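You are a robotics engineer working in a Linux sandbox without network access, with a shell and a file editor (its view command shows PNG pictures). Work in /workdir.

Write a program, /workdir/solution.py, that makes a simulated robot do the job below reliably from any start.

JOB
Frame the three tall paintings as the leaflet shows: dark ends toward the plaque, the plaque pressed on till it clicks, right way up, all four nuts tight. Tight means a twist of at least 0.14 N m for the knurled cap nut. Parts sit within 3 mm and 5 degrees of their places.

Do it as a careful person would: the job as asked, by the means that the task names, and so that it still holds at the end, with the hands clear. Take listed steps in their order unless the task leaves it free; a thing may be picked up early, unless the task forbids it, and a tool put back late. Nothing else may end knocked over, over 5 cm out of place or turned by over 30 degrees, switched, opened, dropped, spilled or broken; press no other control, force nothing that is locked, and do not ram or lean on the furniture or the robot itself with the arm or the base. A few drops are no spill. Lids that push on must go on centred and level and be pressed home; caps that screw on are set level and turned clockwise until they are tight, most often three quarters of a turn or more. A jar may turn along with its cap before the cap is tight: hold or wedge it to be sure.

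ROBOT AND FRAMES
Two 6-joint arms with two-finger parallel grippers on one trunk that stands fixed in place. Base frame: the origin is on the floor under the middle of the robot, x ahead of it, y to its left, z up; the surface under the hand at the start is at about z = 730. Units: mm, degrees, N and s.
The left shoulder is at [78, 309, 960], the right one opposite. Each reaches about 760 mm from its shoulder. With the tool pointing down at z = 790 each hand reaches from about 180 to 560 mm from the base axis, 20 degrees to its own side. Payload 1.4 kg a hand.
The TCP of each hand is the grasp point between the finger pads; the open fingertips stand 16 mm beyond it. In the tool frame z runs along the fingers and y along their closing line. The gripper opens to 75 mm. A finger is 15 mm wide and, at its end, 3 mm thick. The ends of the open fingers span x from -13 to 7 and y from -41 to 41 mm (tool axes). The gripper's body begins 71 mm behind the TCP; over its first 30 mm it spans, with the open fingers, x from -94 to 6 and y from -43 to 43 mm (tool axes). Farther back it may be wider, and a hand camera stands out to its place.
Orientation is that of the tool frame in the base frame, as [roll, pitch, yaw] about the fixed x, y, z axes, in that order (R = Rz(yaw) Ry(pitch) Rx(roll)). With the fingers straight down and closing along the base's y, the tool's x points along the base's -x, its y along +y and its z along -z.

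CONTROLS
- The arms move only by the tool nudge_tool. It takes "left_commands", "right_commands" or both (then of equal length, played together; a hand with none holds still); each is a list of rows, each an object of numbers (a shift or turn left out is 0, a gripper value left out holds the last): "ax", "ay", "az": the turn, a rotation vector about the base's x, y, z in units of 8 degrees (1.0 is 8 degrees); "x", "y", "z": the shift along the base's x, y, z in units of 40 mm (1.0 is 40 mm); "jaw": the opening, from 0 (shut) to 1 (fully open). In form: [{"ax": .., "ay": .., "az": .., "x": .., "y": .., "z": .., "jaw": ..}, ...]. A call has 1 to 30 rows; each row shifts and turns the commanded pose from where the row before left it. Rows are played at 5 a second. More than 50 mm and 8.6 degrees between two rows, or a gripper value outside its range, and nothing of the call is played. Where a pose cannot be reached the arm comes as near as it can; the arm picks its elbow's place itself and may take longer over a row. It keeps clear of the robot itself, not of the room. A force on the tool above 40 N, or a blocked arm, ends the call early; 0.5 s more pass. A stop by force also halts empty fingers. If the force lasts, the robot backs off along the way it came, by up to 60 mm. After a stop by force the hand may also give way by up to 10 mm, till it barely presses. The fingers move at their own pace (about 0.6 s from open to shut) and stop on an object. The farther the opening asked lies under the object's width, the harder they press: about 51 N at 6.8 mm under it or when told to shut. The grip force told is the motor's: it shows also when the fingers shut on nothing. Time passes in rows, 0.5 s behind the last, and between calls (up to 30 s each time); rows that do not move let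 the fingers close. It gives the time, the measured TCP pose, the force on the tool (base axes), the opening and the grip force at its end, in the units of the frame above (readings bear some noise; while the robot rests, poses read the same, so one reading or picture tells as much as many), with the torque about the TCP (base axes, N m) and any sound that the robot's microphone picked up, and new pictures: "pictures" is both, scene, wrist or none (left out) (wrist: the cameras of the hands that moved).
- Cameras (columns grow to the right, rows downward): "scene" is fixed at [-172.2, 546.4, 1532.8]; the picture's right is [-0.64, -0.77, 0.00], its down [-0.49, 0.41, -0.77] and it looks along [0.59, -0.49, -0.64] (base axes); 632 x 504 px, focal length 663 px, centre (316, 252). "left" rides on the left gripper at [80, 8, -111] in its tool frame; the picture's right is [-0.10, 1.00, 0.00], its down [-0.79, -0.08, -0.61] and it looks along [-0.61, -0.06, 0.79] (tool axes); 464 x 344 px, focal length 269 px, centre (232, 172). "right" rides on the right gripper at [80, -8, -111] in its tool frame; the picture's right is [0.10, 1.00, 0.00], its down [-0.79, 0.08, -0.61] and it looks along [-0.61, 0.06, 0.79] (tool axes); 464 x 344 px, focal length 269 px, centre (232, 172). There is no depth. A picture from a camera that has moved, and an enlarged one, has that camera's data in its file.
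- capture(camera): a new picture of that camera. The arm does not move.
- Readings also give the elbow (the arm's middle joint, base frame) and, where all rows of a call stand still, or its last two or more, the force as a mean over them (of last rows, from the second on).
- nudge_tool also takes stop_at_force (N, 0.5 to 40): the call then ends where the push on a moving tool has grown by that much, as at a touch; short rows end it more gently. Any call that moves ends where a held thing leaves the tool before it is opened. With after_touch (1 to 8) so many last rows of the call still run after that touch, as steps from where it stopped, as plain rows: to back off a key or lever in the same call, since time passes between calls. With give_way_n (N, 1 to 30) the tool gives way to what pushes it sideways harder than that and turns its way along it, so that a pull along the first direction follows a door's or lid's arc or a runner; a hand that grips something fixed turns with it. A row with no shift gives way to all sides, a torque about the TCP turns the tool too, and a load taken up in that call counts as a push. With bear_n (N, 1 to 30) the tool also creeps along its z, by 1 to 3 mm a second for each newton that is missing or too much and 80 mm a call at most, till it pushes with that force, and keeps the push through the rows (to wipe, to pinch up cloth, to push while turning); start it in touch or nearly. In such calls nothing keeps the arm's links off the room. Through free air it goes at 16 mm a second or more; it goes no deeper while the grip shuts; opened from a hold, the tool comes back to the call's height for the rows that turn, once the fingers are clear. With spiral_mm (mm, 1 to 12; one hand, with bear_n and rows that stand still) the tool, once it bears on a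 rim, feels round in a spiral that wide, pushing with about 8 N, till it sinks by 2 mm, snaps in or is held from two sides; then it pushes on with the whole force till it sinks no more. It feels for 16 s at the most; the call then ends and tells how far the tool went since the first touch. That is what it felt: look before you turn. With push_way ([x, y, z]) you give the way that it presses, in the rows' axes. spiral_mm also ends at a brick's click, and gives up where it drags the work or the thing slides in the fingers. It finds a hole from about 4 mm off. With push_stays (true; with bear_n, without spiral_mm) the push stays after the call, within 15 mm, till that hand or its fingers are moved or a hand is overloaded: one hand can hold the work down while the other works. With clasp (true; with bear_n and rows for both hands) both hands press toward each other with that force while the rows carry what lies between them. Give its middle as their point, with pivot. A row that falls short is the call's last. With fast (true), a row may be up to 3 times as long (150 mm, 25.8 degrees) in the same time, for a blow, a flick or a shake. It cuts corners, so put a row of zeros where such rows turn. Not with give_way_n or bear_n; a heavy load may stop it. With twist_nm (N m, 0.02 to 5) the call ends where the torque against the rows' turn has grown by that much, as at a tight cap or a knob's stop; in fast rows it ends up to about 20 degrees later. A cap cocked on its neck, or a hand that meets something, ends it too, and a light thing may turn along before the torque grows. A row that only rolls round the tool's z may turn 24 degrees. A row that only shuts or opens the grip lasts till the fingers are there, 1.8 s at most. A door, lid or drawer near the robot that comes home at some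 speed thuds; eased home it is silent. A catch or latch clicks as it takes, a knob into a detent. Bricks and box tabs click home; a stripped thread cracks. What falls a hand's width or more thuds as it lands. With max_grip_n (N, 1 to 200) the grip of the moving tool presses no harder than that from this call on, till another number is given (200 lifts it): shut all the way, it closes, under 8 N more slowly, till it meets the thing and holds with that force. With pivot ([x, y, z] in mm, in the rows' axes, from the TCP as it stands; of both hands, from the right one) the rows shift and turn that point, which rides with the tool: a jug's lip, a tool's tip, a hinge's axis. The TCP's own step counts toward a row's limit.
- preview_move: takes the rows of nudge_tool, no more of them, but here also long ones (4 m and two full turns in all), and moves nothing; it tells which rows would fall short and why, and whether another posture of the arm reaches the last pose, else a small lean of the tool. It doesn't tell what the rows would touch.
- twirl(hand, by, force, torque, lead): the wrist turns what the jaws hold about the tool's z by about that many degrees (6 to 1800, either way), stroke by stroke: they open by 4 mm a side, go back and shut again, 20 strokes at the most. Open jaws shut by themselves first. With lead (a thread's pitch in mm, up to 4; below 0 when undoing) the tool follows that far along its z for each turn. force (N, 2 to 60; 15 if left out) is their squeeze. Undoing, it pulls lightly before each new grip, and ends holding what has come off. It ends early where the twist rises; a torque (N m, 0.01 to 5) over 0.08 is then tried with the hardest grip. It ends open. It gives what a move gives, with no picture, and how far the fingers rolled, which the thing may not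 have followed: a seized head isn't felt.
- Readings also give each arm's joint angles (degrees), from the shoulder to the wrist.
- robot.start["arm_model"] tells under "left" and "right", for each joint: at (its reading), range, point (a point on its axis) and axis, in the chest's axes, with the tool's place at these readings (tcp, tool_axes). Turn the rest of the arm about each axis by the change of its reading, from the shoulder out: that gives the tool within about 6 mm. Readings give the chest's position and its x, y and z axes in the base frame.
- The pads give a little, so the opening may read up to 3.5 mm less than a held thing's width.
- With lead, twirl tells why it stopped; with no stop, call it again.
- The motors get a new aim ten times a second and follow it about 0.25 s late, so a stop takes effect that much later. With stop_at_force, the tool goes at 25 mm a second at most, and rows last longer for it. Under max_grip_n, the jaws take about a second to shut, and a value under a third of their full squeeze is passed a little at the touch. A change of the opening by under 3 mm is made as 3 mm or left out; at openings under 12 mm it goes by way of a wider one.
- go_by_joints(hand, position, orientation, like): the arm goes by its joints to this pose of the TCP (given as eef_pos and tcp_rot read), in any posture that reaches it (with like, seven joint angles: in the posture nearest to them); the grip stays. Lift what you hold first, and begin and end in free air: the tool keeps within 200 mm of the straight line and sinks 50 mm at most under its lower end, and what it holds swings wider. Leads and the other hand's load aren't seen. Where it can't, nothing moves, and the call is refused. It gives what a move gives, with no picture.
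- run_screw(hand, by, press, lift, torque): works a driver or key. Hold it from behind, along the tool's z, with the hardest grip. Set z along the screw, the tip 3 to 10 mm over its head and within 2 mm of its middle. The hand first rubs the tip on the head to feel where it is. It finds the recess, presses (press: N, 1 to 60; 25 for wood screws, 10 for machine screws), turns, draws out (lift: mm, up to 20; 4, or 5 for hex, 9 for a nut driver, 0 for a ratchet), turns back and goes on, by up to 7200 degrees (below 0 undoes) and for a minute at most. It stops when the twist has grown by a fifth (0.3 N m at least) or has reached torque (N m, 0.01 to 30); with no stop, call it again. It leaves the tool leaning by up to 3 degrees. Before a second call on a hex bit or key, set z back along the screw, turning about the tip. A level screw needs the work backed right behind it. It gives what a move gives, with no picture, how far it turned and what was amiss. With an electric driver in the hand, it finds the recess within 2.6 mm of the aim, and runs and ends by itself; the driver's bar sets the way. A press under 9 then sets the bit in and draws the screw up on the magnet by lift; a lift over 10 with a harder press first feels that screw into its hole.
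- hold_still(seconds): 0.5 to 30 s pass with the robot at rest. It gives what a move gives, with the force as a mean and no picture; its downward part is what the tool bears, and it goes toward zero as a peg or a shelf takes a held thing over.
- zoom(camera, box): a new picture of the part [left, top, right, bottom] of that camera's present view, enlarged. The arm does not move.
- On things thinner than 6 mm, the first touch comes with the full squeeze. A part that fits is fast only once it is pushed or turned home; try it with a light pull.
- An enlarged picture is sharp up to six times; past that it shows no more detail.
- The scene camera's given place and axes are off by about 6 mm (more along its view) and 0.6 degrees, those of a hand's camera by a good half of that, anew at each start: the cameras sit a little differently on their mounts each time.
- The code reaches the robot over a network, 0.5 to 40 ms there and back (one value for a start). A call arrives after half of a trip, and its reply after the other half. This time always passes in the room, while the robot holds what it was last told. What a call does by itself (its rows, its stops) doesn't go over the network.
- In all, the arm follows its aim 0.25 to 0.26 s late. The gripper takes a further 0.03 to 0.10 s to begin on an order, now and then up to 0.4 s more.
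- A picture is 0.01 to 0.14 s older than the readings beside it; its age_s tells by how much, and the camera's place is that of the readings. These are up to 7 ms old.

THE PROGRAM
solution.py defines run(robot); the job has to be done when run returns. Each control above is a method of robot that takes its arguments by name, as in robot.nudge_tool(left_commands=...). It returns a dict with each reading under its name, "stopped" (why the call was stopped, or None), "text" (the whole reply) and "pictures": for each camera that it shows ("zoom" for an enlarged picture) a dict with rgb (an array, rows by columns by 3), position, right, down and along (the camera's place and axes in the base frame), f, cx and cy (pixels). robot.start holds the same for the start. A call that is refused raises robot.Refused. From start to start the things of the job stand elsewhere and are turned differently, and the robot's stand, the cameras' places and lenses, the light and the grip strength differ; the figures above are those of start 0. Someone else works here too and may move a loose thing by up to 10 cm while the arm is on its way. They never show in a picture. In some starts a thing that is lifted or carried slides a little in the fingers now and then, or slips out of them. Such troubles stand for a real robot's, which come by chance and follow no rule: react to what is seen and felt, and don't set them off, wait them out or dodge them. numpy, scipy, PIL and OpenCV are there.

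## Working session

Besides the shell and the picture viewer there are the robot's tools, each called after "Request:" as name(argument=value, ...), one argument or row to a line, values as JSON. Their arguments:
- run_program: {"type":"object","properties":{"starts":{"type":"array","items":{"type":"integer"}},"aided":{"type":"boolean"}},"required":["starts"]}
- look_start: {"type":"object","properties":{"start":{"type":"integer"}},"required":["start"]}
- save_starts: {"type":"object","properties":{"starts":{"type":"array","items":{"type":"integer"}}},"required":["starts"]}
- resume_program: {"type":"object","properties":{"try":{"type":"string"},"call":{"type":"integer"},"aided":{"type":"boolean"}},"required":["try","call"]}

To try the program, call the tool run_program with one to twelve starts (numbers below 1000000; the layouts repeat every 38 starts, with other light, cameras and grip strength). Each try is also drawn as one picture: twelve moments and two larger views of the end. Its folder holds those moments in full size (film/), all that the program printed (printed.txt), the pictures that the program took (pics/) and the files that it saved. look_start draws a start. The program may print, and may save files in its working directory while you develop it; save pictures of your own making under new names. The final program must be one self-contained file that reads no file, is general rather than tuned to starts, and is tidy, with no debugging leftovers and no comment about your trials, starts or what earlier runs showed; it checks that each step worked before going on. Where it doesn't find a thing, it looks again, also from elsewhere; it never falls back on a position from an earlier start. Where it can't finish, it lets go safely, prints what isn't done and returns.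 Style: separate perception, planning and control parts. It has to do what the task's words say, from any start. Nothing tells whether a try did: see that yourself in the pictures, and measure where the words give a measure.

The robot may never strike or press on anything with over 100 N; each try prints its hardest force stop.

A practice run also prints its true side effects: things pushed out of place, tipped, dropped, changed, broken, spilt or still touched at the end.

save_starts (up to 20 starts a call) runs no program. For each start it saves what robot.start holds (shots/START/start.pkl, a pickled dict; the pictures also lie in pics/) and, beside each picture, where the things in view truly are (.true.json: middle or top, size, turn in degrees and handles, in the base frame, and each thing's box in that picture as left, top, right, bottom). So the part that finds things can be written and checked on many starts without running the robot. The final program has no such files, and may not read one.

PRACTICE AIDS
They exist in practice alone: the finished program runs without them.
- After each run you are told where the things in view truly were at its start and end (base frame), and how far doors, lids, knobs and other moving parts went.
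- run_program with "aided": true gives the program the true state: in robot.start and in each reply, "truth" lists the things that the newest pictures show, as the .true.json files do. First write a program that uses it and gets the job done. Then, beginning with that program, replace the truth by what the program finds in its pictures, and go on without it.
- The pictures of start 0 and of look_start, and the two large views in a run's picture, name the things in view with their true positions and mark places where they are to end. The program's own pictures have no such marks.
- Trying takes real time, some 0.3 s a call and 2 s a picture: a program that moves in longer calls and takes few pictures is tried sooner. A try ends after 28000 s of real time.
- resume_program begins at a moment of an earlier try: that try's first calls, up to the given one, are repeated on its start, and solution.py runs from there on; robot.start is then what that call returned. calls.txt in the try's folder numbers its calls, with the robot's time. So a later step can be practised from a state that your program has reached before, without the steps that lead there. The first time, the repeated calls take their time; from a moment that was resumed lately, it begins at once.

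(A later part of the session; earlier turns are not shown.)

```bash
cd /workdir; wc -l src/*.py
```

```text
   146 src/a_geom.py
   215 src/b_shapes.py
   129 src/c_track.py
   259 src/d_world.py
    56 src/dev_fit.py
    75 src/dev_main.py
    17 src/dev_rec.py
   256 src/e_find.py
    20 src/exp10.py
    16 src/exp11.py
    16 src/exp12.py
    13 src/exp13.py
    17 src/exp14.py
    34 src/exp15.py
    31 src/exp16.py
    31 src/exp17.py
    22 src/exp18.py
    22 src/exp19.py
    46 src/exp2.py
    46 src/exp3.py
    43 src/exp4.py
    53 src/exp5.py
    33 src/exp6.py
    11 src/exp7.py
    14 src/exp8.py
    15 src/exp9.py
   450 src/f_plan.py
   208 src/g_control.py
   638 src/h_job.py
  2932 total
```

```bash
cd /workdir; cat src/h_job.py
```

```text
# ======================================================================
# Looking about: where to point the cameras, and what to conclude
# ======================================================================

# Points on the right half of the table that the survey looks at, with the hand's yaw and lean; the left half mirrors them.
SURVEY = [(330, -430, -20, -15), (520, -430, -10, 0), (520, -220, 5, 0), (330, -220, 10, -15), (350, -20, 30, -10),
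          (500, 0, 30, 0), (440, 0, 85, -20), (450, -130, 85, -20), (460, -260, 85, -20), (460, -380, 80, -20),
          (440, -490, 70, -20)]


class Lookout:
    def __init__(self, world, arms):
        self.world, self.arms, self.last = world, arms, ()

    def survey(self, shift=0):
        views = []
        for hand in sorted(BASES, key=lambda hand: hand != self.arms.hand):
            side = 1 if hand == 'right' else -1
            self.arms.use(hand)
            for x, y, yaw, lean in SURVEY:
                T = vantage(self.world, hand, np.array([x + shift, y * side, TABLE_Z + 15]), yaw * side, lean, 290)
                if T is not None:
                    self.arms.travel(T, opening=FULL_OPENING)
                    views.append(self.arms.look())
        return views

    def take_stock(self):
        """Finds the board, the parts and what stands around them. Returns whether there is a board to work on."""
        world, views = self.world, []
        for shift in (0, 50, -40):
            views += self.survey(shift)
            for hand in BASES:
                world.fit_mount([view for view in views if view.hand == hand])
            if world.casts or find_board(world, views):
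                for hand in BASES:
                    world.casts[hand] = colour_cast([world.aim(view) for view in views if view.hand == hand], world.board)
                for _ in range(2):
                    lacking = Counter(slot.kind for slot in SLOTS) - Counter(thing.kind for thing in world.things)
                    find_parts(world, views, lacking.elements())
                if find_fixtures(world, views):
                    for thing in world.loose_parts():
                        feel_ground(world, thing)
                    return True
        return False

    def look_at(self, point, distance, turn=0):
        """A view of a point, with the working hand if that is near enough, else with the other; or None."""
        def remoteness(hand):
            return np.linalg.norm(point[:2] - BASES[hand][:2]) - 150 * (hand == self.arms.hand)

        for hand in sorted(BASES, key=remoteness):
            x, y, _ = point - BASES[hand]
            T = vantage(self.world, hand, point, np.degrees(np.arctan2(y, x)) + turn, 0, distance)
            if T is not None:
                self.arms.use(hand)
                self.arms.travel(T, opening=FULL_OPENING)
                return self.arms.look()
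        return None

    def pictures(self, thing, view=None):
        """A view from where the hand is and, of a small thing, an enlarged one."""
        view = view or self.arms.look()
        return [view] + ([self.arms.close_up(view, thing.middle, 2.2)] if thing.shape.size[0] < 70 else [])

    def watch(self, thing, views=None):
        """Observes a thing, the board with its parts and what is near the hand. Returns the thing's match and the board's."""
        world, assembly = self.world, self.world.assembly()
        shown = assembly + [other for other in world.things if other not in assembly
                            and (other is thing or np.linalg.norm(other.middle - self.arms.tool.T[:3, 3]) < 150)]
        for other in shown:
            world.loosen(other, other.slack() * 0.04 ** 2)
        tallies = world.absorb(views or self.pictures(thing), shown, restless=True)
        tallies[0] = tallies[:len(assembly)].sum(0)
        return match_of(tallies[shown.index(thing)]), match_of(tallies[0])

    def track(self, thing, views=None):
        """Observes a thing that must show, and looks farther afield if it doesn't match. Returns whether it is seen."""
        views = views or self.pictures(thing)
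        for widen in (0, 5):
            self.world.loosen(thing, thing.slack() * widen)
            match, board = self.watch(thing, views)
            self.last = match, board
            if (match or 0) > least_match(thing.kind):
                return True
        return False

    def examine(self, thing):
        """Looks from close by, and from several sides if need be, how a loose part lies. Returns whether it is there."""
        world, views, match = self.world, [], None
        for turn in (0, 60, -60):
            view = self.look_at(thing.middle, 170 + thing.shape.size[0] / 3, turn)
            if view:
                pictures = self.pictures(thing, view)
                match = self.watch(thing, pictures)[0]
                views.append(pictures[-1])
            if tilt_of(thing.T) < 5 and (len(views) > 1 if thing.kind == 'nut' else (match or 0) > 0.62):
                break
        views, others = [world.aim(view) for view in views], world.bodies(thing)
        known = agreement(views, thing.kind, thing.T, others)
        match, T = identify(views, thing.kind, (*thing.middle[:2], yaw_of(thing.T)), others, lowest(thing.kind, thing.T) - TABLE_Z)
        note('examine', thing.kind, thing.middle, tilt_of(thing.T), len(views), known, match, tilt_of(T), T[:3, 3])
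        if match > known + 0.02:
            world.put(thing, None, T, found_spread(thing.kind))
            world.absorb(views, [thing])
        if views and max(known, match) < least_match(thing.kind):
            return False
        feel_ground(world, thing)
        if thing.kind == 'plaque' and upright(thing):
            self.read_title(thing, views)
        return True

    def read_title(self, plaque, views):
        """Turns the plaque's frame so that its title reads along x."""
        reads = sum(reading_way(view, plaque) for view in views)
        for turn in (40, -40, 80, -80):
            note('reads', reads)
            if abs(reads) > 0.35:
                self.world.put(plaque, None, plaque.T @ flat_pose(0, 0, 0, 180 * (reads < 0)), (1, 1, 0.5, 0.3, 0.3, 1))
                return
            view = self.look_at(plaque.middle, 190, turn)
            reads += reading_way(self.pictures(plaque, view)[-1], plaque) if view else 0
        raise Setback("the plaque's title can't be read")

    def look_around(self, point):
        spots = [(0, 0, 0), (-70, 0, 0), (0, 90, 50), (70, 0, 0), (0, -90, -50)]
        views = [self.look_at(np.array([point[0] + x, point[1] + y, TABLE_Z + 15]), 270, turn) for x, y, turn in spots]
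        return [view for view in views if view]

    def keep_board(self):
        """Makes sure of the board's place, and searches for it if it has been moved."""
        board = self.world.board
        view = self.look_at(board.middle, 290)
        if view and self.track(board, [view]):
            return
        note('board lost')
        if not (find_board(self.world, self.look_around(board.middle)) or find_board(self.world, self.survey())):
            raise Setback("the board can't be found")

    def search(self, kind, near=None):
        """Looks for a loose part around a point, then everywhere. Returns whether it was found."""
        world, count = self.world, len(self.world.things)
        for wide in (False, True) if near is not None else (True,):
            if wide:
                views, area = self.survey(np.random.uniform(-40, 50)), True
            else:
                views, area = self.look_around(near), np.hypot(MAP_X - near[0], MAP_Y - near[1]) < 190
            find_parts(world, views, [kind], area, (TRAY_TOP / 2, PEG_TOP, PAINTING_TOP))
            if len(world.things) > count:
                note('found', kind, world.things[-1].middle, tilt_of(world.things[-1].T), wide)
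                return True
        return False

    def nut_height(self, nut):
        """How high a nut that the hand hovers over stands above its seat."""
        world = self.world
        world.loosen(nut, nut.doubt((0.1, 0.1, 0.5, 0.3, 0.3, 0)))
        world.loosen(world.board, world.board.slack() * 0.03)
        if (self.watch(nut)[0] or 0) < least_match('nut'):
            world.put(nut, None, nut.T, found_spread('nut'))
            raise Setback("the nut isn't seen on its stud")
        return nut.local[2, 3] - NUT_SEAT

    def seated(self, thing, slot):
        """Looks, from here and from aside, whether a part that was let go sits in its slot."""
        self.watch(thing)
        for turn in (50, -50):
            view = self.look_at(thing.middle, 190 + thing.shape.size[0] / 3, turn)
            match = view and self.watch(thing, [view])[0]
            note('seated?', match, offset(self.world, thing, nearest_place(self.world, slot, thing.T)))
            if (match or 0) > least_match(thing.kind) + 0.1 and sits_in(self.world, thing, slot):
                return True
        return False


# ======================================================================
# Handling: taking, setting down and fitting the parts
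# ======================================================================


# The squeeze (N) with which nuts are turned, and the twist (N m) beyond that of free turning that shows them tight.
TURNING_GRIP, TIGHT_TWIST = 36.0, 0.18
# Where a part is aimed at each attempt, in mm: along the fingers' pads, across them, and the swing of its ends.
AIMS = [(0, 0, 0), (0, 0, 0), (0.8, 0, 0), (-0.8, 0, 0), (0, 0.5, 0.4), (0, -0.5, -0.4), (1.4, 0.2, -0.4), (-1.4, -0.2, 0.4)]


class Fitter:
    def __init__(self, world, arms, lookout):
        self.world, self.arms, self.lookout = world, arms, lookout
        self.held, self.grasp, self.origin = None, None, None
        self.caught, self.clicked = False, False

    def follow(self, thing, planned):
        """Looks at a thing that the hand is about to take; if it shows, it must still be where the plan had it."""
        match = self.lookout.watch(thing)[0]
        note('follow', match, step_between(planned, thing.T))
        if match is not None and match < least_match(thing.kind) or np.linalg.norm(thing.T[:3, 3] - planned[:3, 3]) > 8:
            raise Setback(f'the {thing.kind} is no longer where it was')

    def close_on(self, thing, grasp, lift):
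        arms, planned = self.arms, thing.T

        def above(height):
            return raised(levelled(thing) @ grasp.local, height)

        arms.use(grasp.hand)
        arms.travel(above(lift), opening=grasp.opening)
        self.follow(thing, planned)
        arms.glide(above(21))
        gap, along = (grasp.opening - grasp.width) / 2, 1.5 if thing.kind == 'nut' else 3
        for height, tolerances in ((16, (4, gap / 3, 3)), (0, (along, max(gap / 2, 1.5), 1.5))):
            self.follow(thing, planned)
            arms.servo(above(height), pad_gauge(above(height), tolerances))
        self.follow(thing, planned)
        if arms.miss(above(0), pad_gauge(above(0), (along + 3, gap + 1, 4))) > 1:
            raise Setback(f"the fingers didn't get around the {thing.kind}")
        self.pinch(thing, grasp)

    def pinch(self, thing, grasp, squeeze=200):
        self.arms.grip(0, squeeze)
        if not -4.5 < self.arms.opening - grasp.width < 2.5:
            note('grip', self.arms.opening - grasp.width)
            self.arms.grip(grasp.opening)
            raise Setback(f'the fingers missed the {thing.kind}')

    def hold(self, thing, grasp):
        """Takes in that the thing now rides with the hand, squared up between the fingers."""
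        tool, nominal = self.arms.tool, inv(grasp.local)
        step = step_between(nominal, inv(tool.T) @ thing.T) * (1, 0, 1, 0, 1, 0)
        self.world.put(thing, tool, moved(nominal, step), (0.7, 0.25, 0.45, 0.5, 0.7, 0.4), PAD)
        self.held, self.grasp, self.caught = thing, grasp, False

    def pick(self, thing, grasp):
        lift = carry_lift(thing.kind, thing.T)
        self.close_on(thing, grasp, lift)
        self.origin = thing.T
        self.hold(thing, grasp)
        self.arms.withdraw(lift)
        self.check_hold('lifted')

    def hand_over(self, meeting, grasp):
        """Holds the part still in the air, and has the other hand take it."""
        arms, thing, giver = self.arms, self.held, self.arms.hand
        arms.travel(meeting @ inv(thing.local), thing)
        self.check_hold('rest')
        arms.use(grasp.hand, park=False)
        try:
            self.close_on(thing, grasp, HANDOVER_LIFT)
        except Setback:
            arms.glide(raised(meeting @ grasp.local, HANDOVER_LIFT))
            arms.use(giver)
            raise
        self.hold(thing, grasp)
        arms.use(giver, park=False)
        try:
            arms.grip(45)
            arms.glide(arms.tool.T @ pose(-BACK_OFF * EZ))
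        finally:
            arms.use(grasp.hand)
        self.check_hold('rest')

    def check_hold(self, tag):
        """Looks at the held part, which may have slid in the fingers or out of them."""
        thing = self.held
        if self.arms.opening < self.grasp.width - 6:
            raise Setback(f'the {thing.kind} slipped out of the fingers')
        seen = self.lookout.track(thing)
        note(tag, *self.lookout.last, offset(self.world, thing, self.place) if tag != 'lifted' and tag != 'rest' else '',
             step_between(inv(self.grasp.local), thing.local)[[0, 2, 4, 5]])
        if not seen:
            raise Setback(f"the {thing.kind} doesn't sit well in the fingers")

    def carry(self, goal):
        self.arms.travel(raised(goal, carry_lift(self.held.kind, goal)) @ inv(self.held.local), self.held)

    def release(self):
        """Opens the fingers as far as there is room and lifts the hand."""
        arms, thing = self.arms, self.held
        arms.grip(Scene(self.world, thing).best_opening(arms.tool.T, self.grasp.width)[1])
        self.world.put(thing, None, fallen(thing.kind, thing.T), found_spread(thing.kind))
        self.held = None
        arms.withdraw(carry_lift(thing.kind, thing.T))

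    def set_down(self, goal):
        arms, thing = self.arms, self.held
        self.carry(goal)
        self.lookout.watch(thing)
        arms.glide(raised(goal, 9) @ inv(thing.local))
        T = raised(goal, 3) @ inv(thing.local)
        arms.servo(T, pad_gauge(T, (4, 4, 2)), 2)
        arms.press(lowest(thing.kind, thing.T) - lowest(thing.kind, goal) + 1.5, 0, thing.T)
        note('set down', step_between(goal, thing.T))
        self.release()

    def let_go(self):
        """After a setback: lifts the hand, and puts what it still holds in a free place or back where it came from."""
        arms, thing = self.arms, self.held
        if thing and arms.opening < 5:
            T, self.held = thing.T, None
            self.world.put(thing, None, flat_pose(*T[:2, 3], TABLE_Z + TRAY_TOP / 2, yaw_of(T)), found_spread(thing.kind))
        elif thing and self.caught:
            self.release()
        elif not thing and arms.squeeze > 5:
< truncated lines 305-329 >
....05, 0.05, 3))
        arms.withdraw(55)

    def land(self, slot, place, aim, beyond=2.5):
        """Holds the part just over what it goes onto, off by aim, and lowers it that far beyond the first touch."""
        world, arms, thing = self.world, self.arms, self.held
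        entry, half = slot.entry - place[2, 3], thing.shape.size[0] / 2 - 9
        tolerances = (0.6, 0.6, 2.2, 1.5, min(1.5, 70 / (half + 1)), min(5, 32 / (half + 1)))
        slant = arms.slant(world.board.T @ raised(place, entry))
        if abs(top_end(world, thing, place) - entry - 3) > 9:
            arms.glide(raised(world.board.T @ place, entry + 11) @ inv(thing.local))
            self.check_hold('near')
        for looks in range(4):
            goal = shifted(world.board.T @ place @ aim, (*4 * slant, entry + 4))
            T = goal @ inv(thing.local)
            measure = gauge(T, goal, tolerances, slant)
            if looks and arms.miss(T, measure) < 1.3:
                break
            arms.servo(T, measure, 4)
            self.check_hold('align')
        arms.press(offset(world, thing, place)[2] - entry + beyond, 2, thing.T)
        self.feel_pivot('land')

    def gauge_nut(self, slot, place, across):
        """Rests the held nut's rim on the tip of its stud. That tells its distance, which the camera judges poorly."""
        world, nut = self.world, self.held
        self.land(slot, place, pose(5 * across), beyond=4)
        miss = slot.entry - place[2, 3] - offset(world, nut, place)[2]
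        ray = np.r_[unit(nut.local[:3, 3] - world.cameras[self.arms.hand].local[:3, 3]), 0, 0, 0]
        if abs(miss) < 3.5:
            world.loosen(nut, 4 * np.outer(ray, ray))
            world.constrain(nut, np.eye(6)[2] * miss, (999, 999, 0.2, 999, 999, 999))
        note('gauged', miss, offset(world, nut, place))

    def went_on(self, slot, place):
        """Whether the part that has landed has sunk onto its pegs, pins or studs, if need be after a shake."""
        def sunk():
            return slot.entry - place[2, 3] - top_end(self.world, self.held, place) > (1.8 if slot.kind == 'nut' else 2.5)

        if not sunk():
            self.arms.press(1, 3, self.held.T, shake=True)
            self.feel_pivot('shaken')
        return sunk()

    def feel_pivot(self, tag):
        """Looks at the held part after a push, which may have tipped it in the fingers."""
        self.world.loosen(self.held, self.held.doubt((0.2, 0, 0.2, 0, 1, 0), PAD))
        self.check_hold(tag)

    def lower(self, place):
        """Follows pegs or studs down. Returns whether both ends of the part came along."""
        world, arms, thing = self.world, self.arms, self.held
        while (height := offset(world, thing, place)[2]) > 3.5:
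            arms.glide(raised(world.board.T @ place, max(height - 13, 0)) @ inv(thing.local), pace=5)
            if offset(world, thing, place)[2] > max(height - 9, 2.5):
                arms.press(2, 3, thing.T, shake=True)
            self.feel_pivot('sink')
            if top_end(world, thing, place) > max(height - 2.5, 4):
                return False
        return True

    def press_home(self):
        """Presses the plaque ever harder until it clicks. Returns whether it did."""
        snaps = self.arms.snaps
        for force in (10, 15, 19, 23, 27, 32):
            with contextlib.suppress(Setback):
                self.arms.press(0.5, force, self.held.T)
            self.caught = self.clicked = self.arms.snaps > snaps
            if self.clicked:
                break
        return self.clicked

    def stroke(self, nut, turn, limit=None):
        """Turns the gripped nut clockwise; given a limit, in short steps until that twist is held. Returns the twists."""
        arms, T, centre = self.arms, self.arms.tool.T, nut.T[:3, 3]
        step, twists = turn / (turn // 15 if limit else 1), []
        with contextlib.suppress(Setback):
            for done in np.arange(0, turn - 1, step):
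                arms.swivel(raised(swung(T, centre, -done), -done * PITCH / 360), centre, -step, -step * PITCH / 360)
                twists.append(arms.twist)
                if limit and np.sum(np.array(twists) > limit) == 3:
                    break
        return np.array(twists)

    def tighten(self, nut):
        """Screws a nut down, stroke by stroke, until it resists. The grip slips well before the thread could strip."""
        world, arms, plan = self.world, self.arms, plan_stroke(self.world, nut)
        if plan is None:
            raise Setback("a nut can't be reached for turning")
        grasp, turn = plan
        note('strokes', grasp.hand, turn, round(np.degrees(np.arcsin(grasp.local[2, 0]))))

        def above(height):
            return raised(flat_pose(*nut.T[:3, 3], yaw) @ grasp.local, height)

        yaw, heights, idle, recent = yaw_of(levelled(nut)), [], [0.1], int(np.ceil(900 / turn))
        arms.use(grasp.hand)
        arms.travel(above(25), opening=grasp.opening)
        while len(heights) < 6 * recent:
            heights.append(self.lookout.nut_height(nut))
            stalled, low = len(heights) > recent and heights[-1 - recent] - heights[-1] < 0.6, heights[-1] < 2.5
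            if stalled and not low:
                raise Setback("a nut doesn't run down its stud")
            arms.servo(above(1.5), pad_gauge(above(0), (1.5, 2, 1.5)))
            self.pinch(nut, grasp, TURNING_GRIP * (1.4 if stalled else 1))
            limit = np.median(idle) + TIGHT_TWIST if low else None
            twists = self.stroke(nut, turn, limit)
            note('stroke', heights[-1], twists, arms.opening, yaw_of(world.board.T), *self.lookout.last)
            arms.grip(grasp.opening)
            if low and np.sum(twists > limit) >= 2:
                world.loosen(world.board, world.board.slack() * 0.2)
                arms.withdraw(30)
                self.lookout.nut_height(nut)
                return
            idle += [] if low else list(twists)
            turned = wrap(yaw_of(above(0)) - yaw_of(arms.tool.T) - 120) + 120
            arms.steer(raised(arms.tool.T, 6), pad_gauge(arms.tool.T, (2, 2, 3)))
            arms.swivel(swung(above(7), nut.middle, -turned), nut.middle, turned)
            arms.sync(arms.command)
        raise Setback("a nut doesn't get tight")

    def drive_home(self, place):
        """Takes a part that has gone on the rest of its way, or a nut onto its thread. Returns whether that worked."""
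        arms, thing = self.arms, self.held
        if thing.kind == 'nut':
            turn = free_turn(Scene(self.world, thing), arms.hand, arms.tool.T, thing.middle, arms.opening + 2)
            self.caught = True
            self.stroke(thing, max(turn, 20))
            return True
        if not self.lower(place):
            return False
        if thing.kind == 'plaque':
            return self.press_home()
        arms.press(1, 2, thing.T)
        return True

    def fit(self, slot, goal):
        """Puts the held part into its slot and lets go."""
        world, arms, thing = self.world, self.arms, self.held
        place = self.place = nearest_place(world, slot, goal)
        self.carry(world.board.T @ place)
        if not self.lookout.track(world.board):
            raise Setback('the board is no longer where it was')
        self.check_hold('over')
        across = unit((inv(world.board.T @ place) @ arms.tool.T)[:3, 1] * (1, 1, 0))
        drift = np.zeros(3)
        for attempt, (ahead, aside, swing) in enumerate(AIMS):
            if not Scene(world, thing).allows(arms.hand, world.board.T @ place @ inv(thing.local), self.grasp.width):
                raise Setback(f'the {thing.kind} has slid too far in the fingers')
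            if slot.kind == 'nut' and attempt % 4 == 0:
                self.gauge_nut(slot, place, across)
            aim = ahead * np.cross(across, EZ) + aside * across
            self.land(slot, place, flat_pose(*aim - drift, np.degrees(swing / max(thing.shape.size[0] / 2, 30))))
            drift = np.clip(drift + 0.5 * (offset(world, thing, place)[:3] - aim) * (1, 1, 0), -1.5, 1.5)
            if self.went_on(slot, place) and self.drive_home(place):
                break
            note('RETRY')
        else:
            raise Setback(f"the {thing.kind} won't go on")
        self.release()
        if slot.kind == 'nut':
            world.put(thing, world.board, raised(slot.local, THREAD_LENGTH), (0.3, 0.3, 0.7, 0.5, 0.5, 0.1))
        else:
            world.put(thing, world.board, place, (0.8, 0.8, 0.7, 0.5, 0.4, 0.5))


# ======================================================================
# The job
# ======================================================================


class Job:
    def __init__(self, robot):
        self.world = World()
        self.arms = Arms(robot, self.world)
        self.lookout = Lookout(self.world, self.arms)
        self.fitter = Fitter(self.world, self.arms, self.lookout)
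        self.fitted = []

    def persist(self, step, *arguments, tries=10):
        """Repeats a step, which returns whether it is through, and recovers from setbacks. Returns whether it got through."""
        unsure = False
        for _ in range(tries):
            try:
                if unsure:
                    self.fitter.let_go()
                    self.lookout.keep_board()
                    unsure = False
                if step(*arguments):
                    return True
            except (Setback, self.arms.robot.Refused, np.linalg.LinAlgError) as setback:
                unsure = True
                note('SETBACK', setback)
                print('Trying again:', setback)
        return False

    def seek(self, thing):
        """Forgets how a loose part lay, and searches for it."""
        self.world.things.remove(thing)
        self.lookout.search(thing.kind, thing.middle)

    def confirmed(self, thing):
        """Whether a loose part lies where it is known to be; if not, it is searched for."""
        there = self.lookout.examine(thing)
        if not there:
            self.seek(thing)
        return there

    def move(self, thing, leg):
        """Sets a loose part down elsewhere."""
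        self.fitter.pick(thing, leg.grasp)
        if leg.taker:
            self.fitter.hand_over(leg.goal, leg.taker)
            self.fitter.put_aside()
        else:
            self.fitter.set_down(leg.goal)
        self.lookout.watch(thing)

    def bring_board_near(self):
        """One step towards a board within easy reach: a part out of its way, or the slide itself."""
        world = self.world
        goal = working_pose(world)
        step = step_between(world.board.T, goal)
        note('board', world.board.T[:3, 3], yaw_of(world.board.T), step)
        if np.linalg.norm(step[:2]) < 18 and abs(step[5]) < 9:
            return True
        way = board_hull(world.board.T, goal)
        for thing in world.loose_parts():
            if Scene.gap([(shape, inv(T)) for shape, T in way], apply(thing.T, thing.shape.points) * (1, 1, 0) + EZ * (TABLE_Z + 5)) < 5:
                if self.confirmed(thing):
                    leg = plan_rest(world, thing, Scene(world, thing).picks(), as_it_lies(thing), keep_out=way)
                    if leg is None:
                        raise Setback(f"the {thing.kind} can't be taken out of the board's way")
                    note('=====', thing.kind, leg.grasp.hand, False, leg.cost, leg.goal[:3, 3], tilt_of(leg.goal))
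                    self.move(thing, leg)
                return False
        leg = plan_slide(world, goal)
        if leg is None:
            raise Setback("the board's pegs are out of reach")
        self.fitter.slide_board(leg)
        note('slid', *self.lookout.watch(world.board))
        return False

    def bring(self, slot):
        """One leg of a part's way into the slot. Returns the part once it sits there."""
        world, goal = self.world, self.world.board.T @ slot.local
        parts = [thing for thing in world.things if thing.kind == slot.kind and thing not in self.fitted]
        if not parts:
            self.lookout.search(slot.kind)
            return None
        for thing in sorted(parts, key=lambda thing: np.linalg.norm(thing.middle - goal[:3, 3])):
            if thing.parent is None and not self.confirmed(thing):
                return None
            if sits_in(world, thing, slot) and (slot.kind != 'plaque' or self.fitter.clicked):
                local = inv(world.board.T) @ thing.T
                world.put(thing, world.board, raised(slot.local, local[2, 3] - NUT_SEAT) if slot.kind == 'nut' else local, (0.5,) * 6)
                return thing
            leg, final = plan_leg(world, thing, slot)
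            if leg:
                break
        else:
            raise Setback(f'no {slot.kind} can be taken')
        note('=====', slot.kind, leg.grasp.hand, final, leg.cost, leg.grasp.opening, round(np.degrees(np.arcsin(leg.grasp.local[2, 0]))), leg.goal[:3, 3], tilt_of(leg.goal))
        if not final:
            self.move(thing, leg)
            return None
        self.fitter.pick(thing, leg.grasp)
        self.fitter.fit(slot, leg.goal)
        if slot.kind == 'nut' or self.lookout.seated(thing, slot) or slot.kind == 'plaque':
            return thing
        world.put(thing, None, thing.T, found_spread(thing.kind))
        raise Setback(f"the {slot.kind} doesn't sit right")

    def fill(self, slot):
        """One step towards a slot that is filled for good. Returns whether it is."""
        world, thing = self.world, self.bring(slot)
        if thing is None:
            return False
        if slot.kind == 'nut':
            self.fitter.tighten(thing)
        if slot.kind.endswith('painting'):
            cleats = [other for other in world.things if other.kind == 'cleat']
            world.things.remove(min(cleats, key=lambda cleat: np.linalg.norm(cleat.middle - thing.middle)))
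        self.fitted.append(thing)
        return True

    def work(self):
        """Does the leaflet's steps in their order, as far as they succeed."""
        self.arms.park_both()
        if not self.persist(self.lookout.take_stock, tries=2):
            return
        self.persist(self.bring_board_near)
        for slot in SLOTS:
            if not self.persist(self.fill, slot, tries=12):
                return

    def inspect(self):
        """Looks the frame over. Returns the slots that are empty or don't look right."""
        world, wrong = self.world, []
        for slot, thing in zip(SLOTS, self.fitted):
            if thing in world.things:
                with contextlib.suppress(Setback):
                    wrong += [slot] * (not self.lookout.seated(thing, slot))
        return wrong + SLOTS[len(self.fitted):]

    def retire(self):
        """Puts down whatever is still held and takes the hands clear."""
        for step in (self.fitter.let_go, self.fitter.let_go, self.arms.park):
            with contextlib.suppress(Setback):
                step()
```

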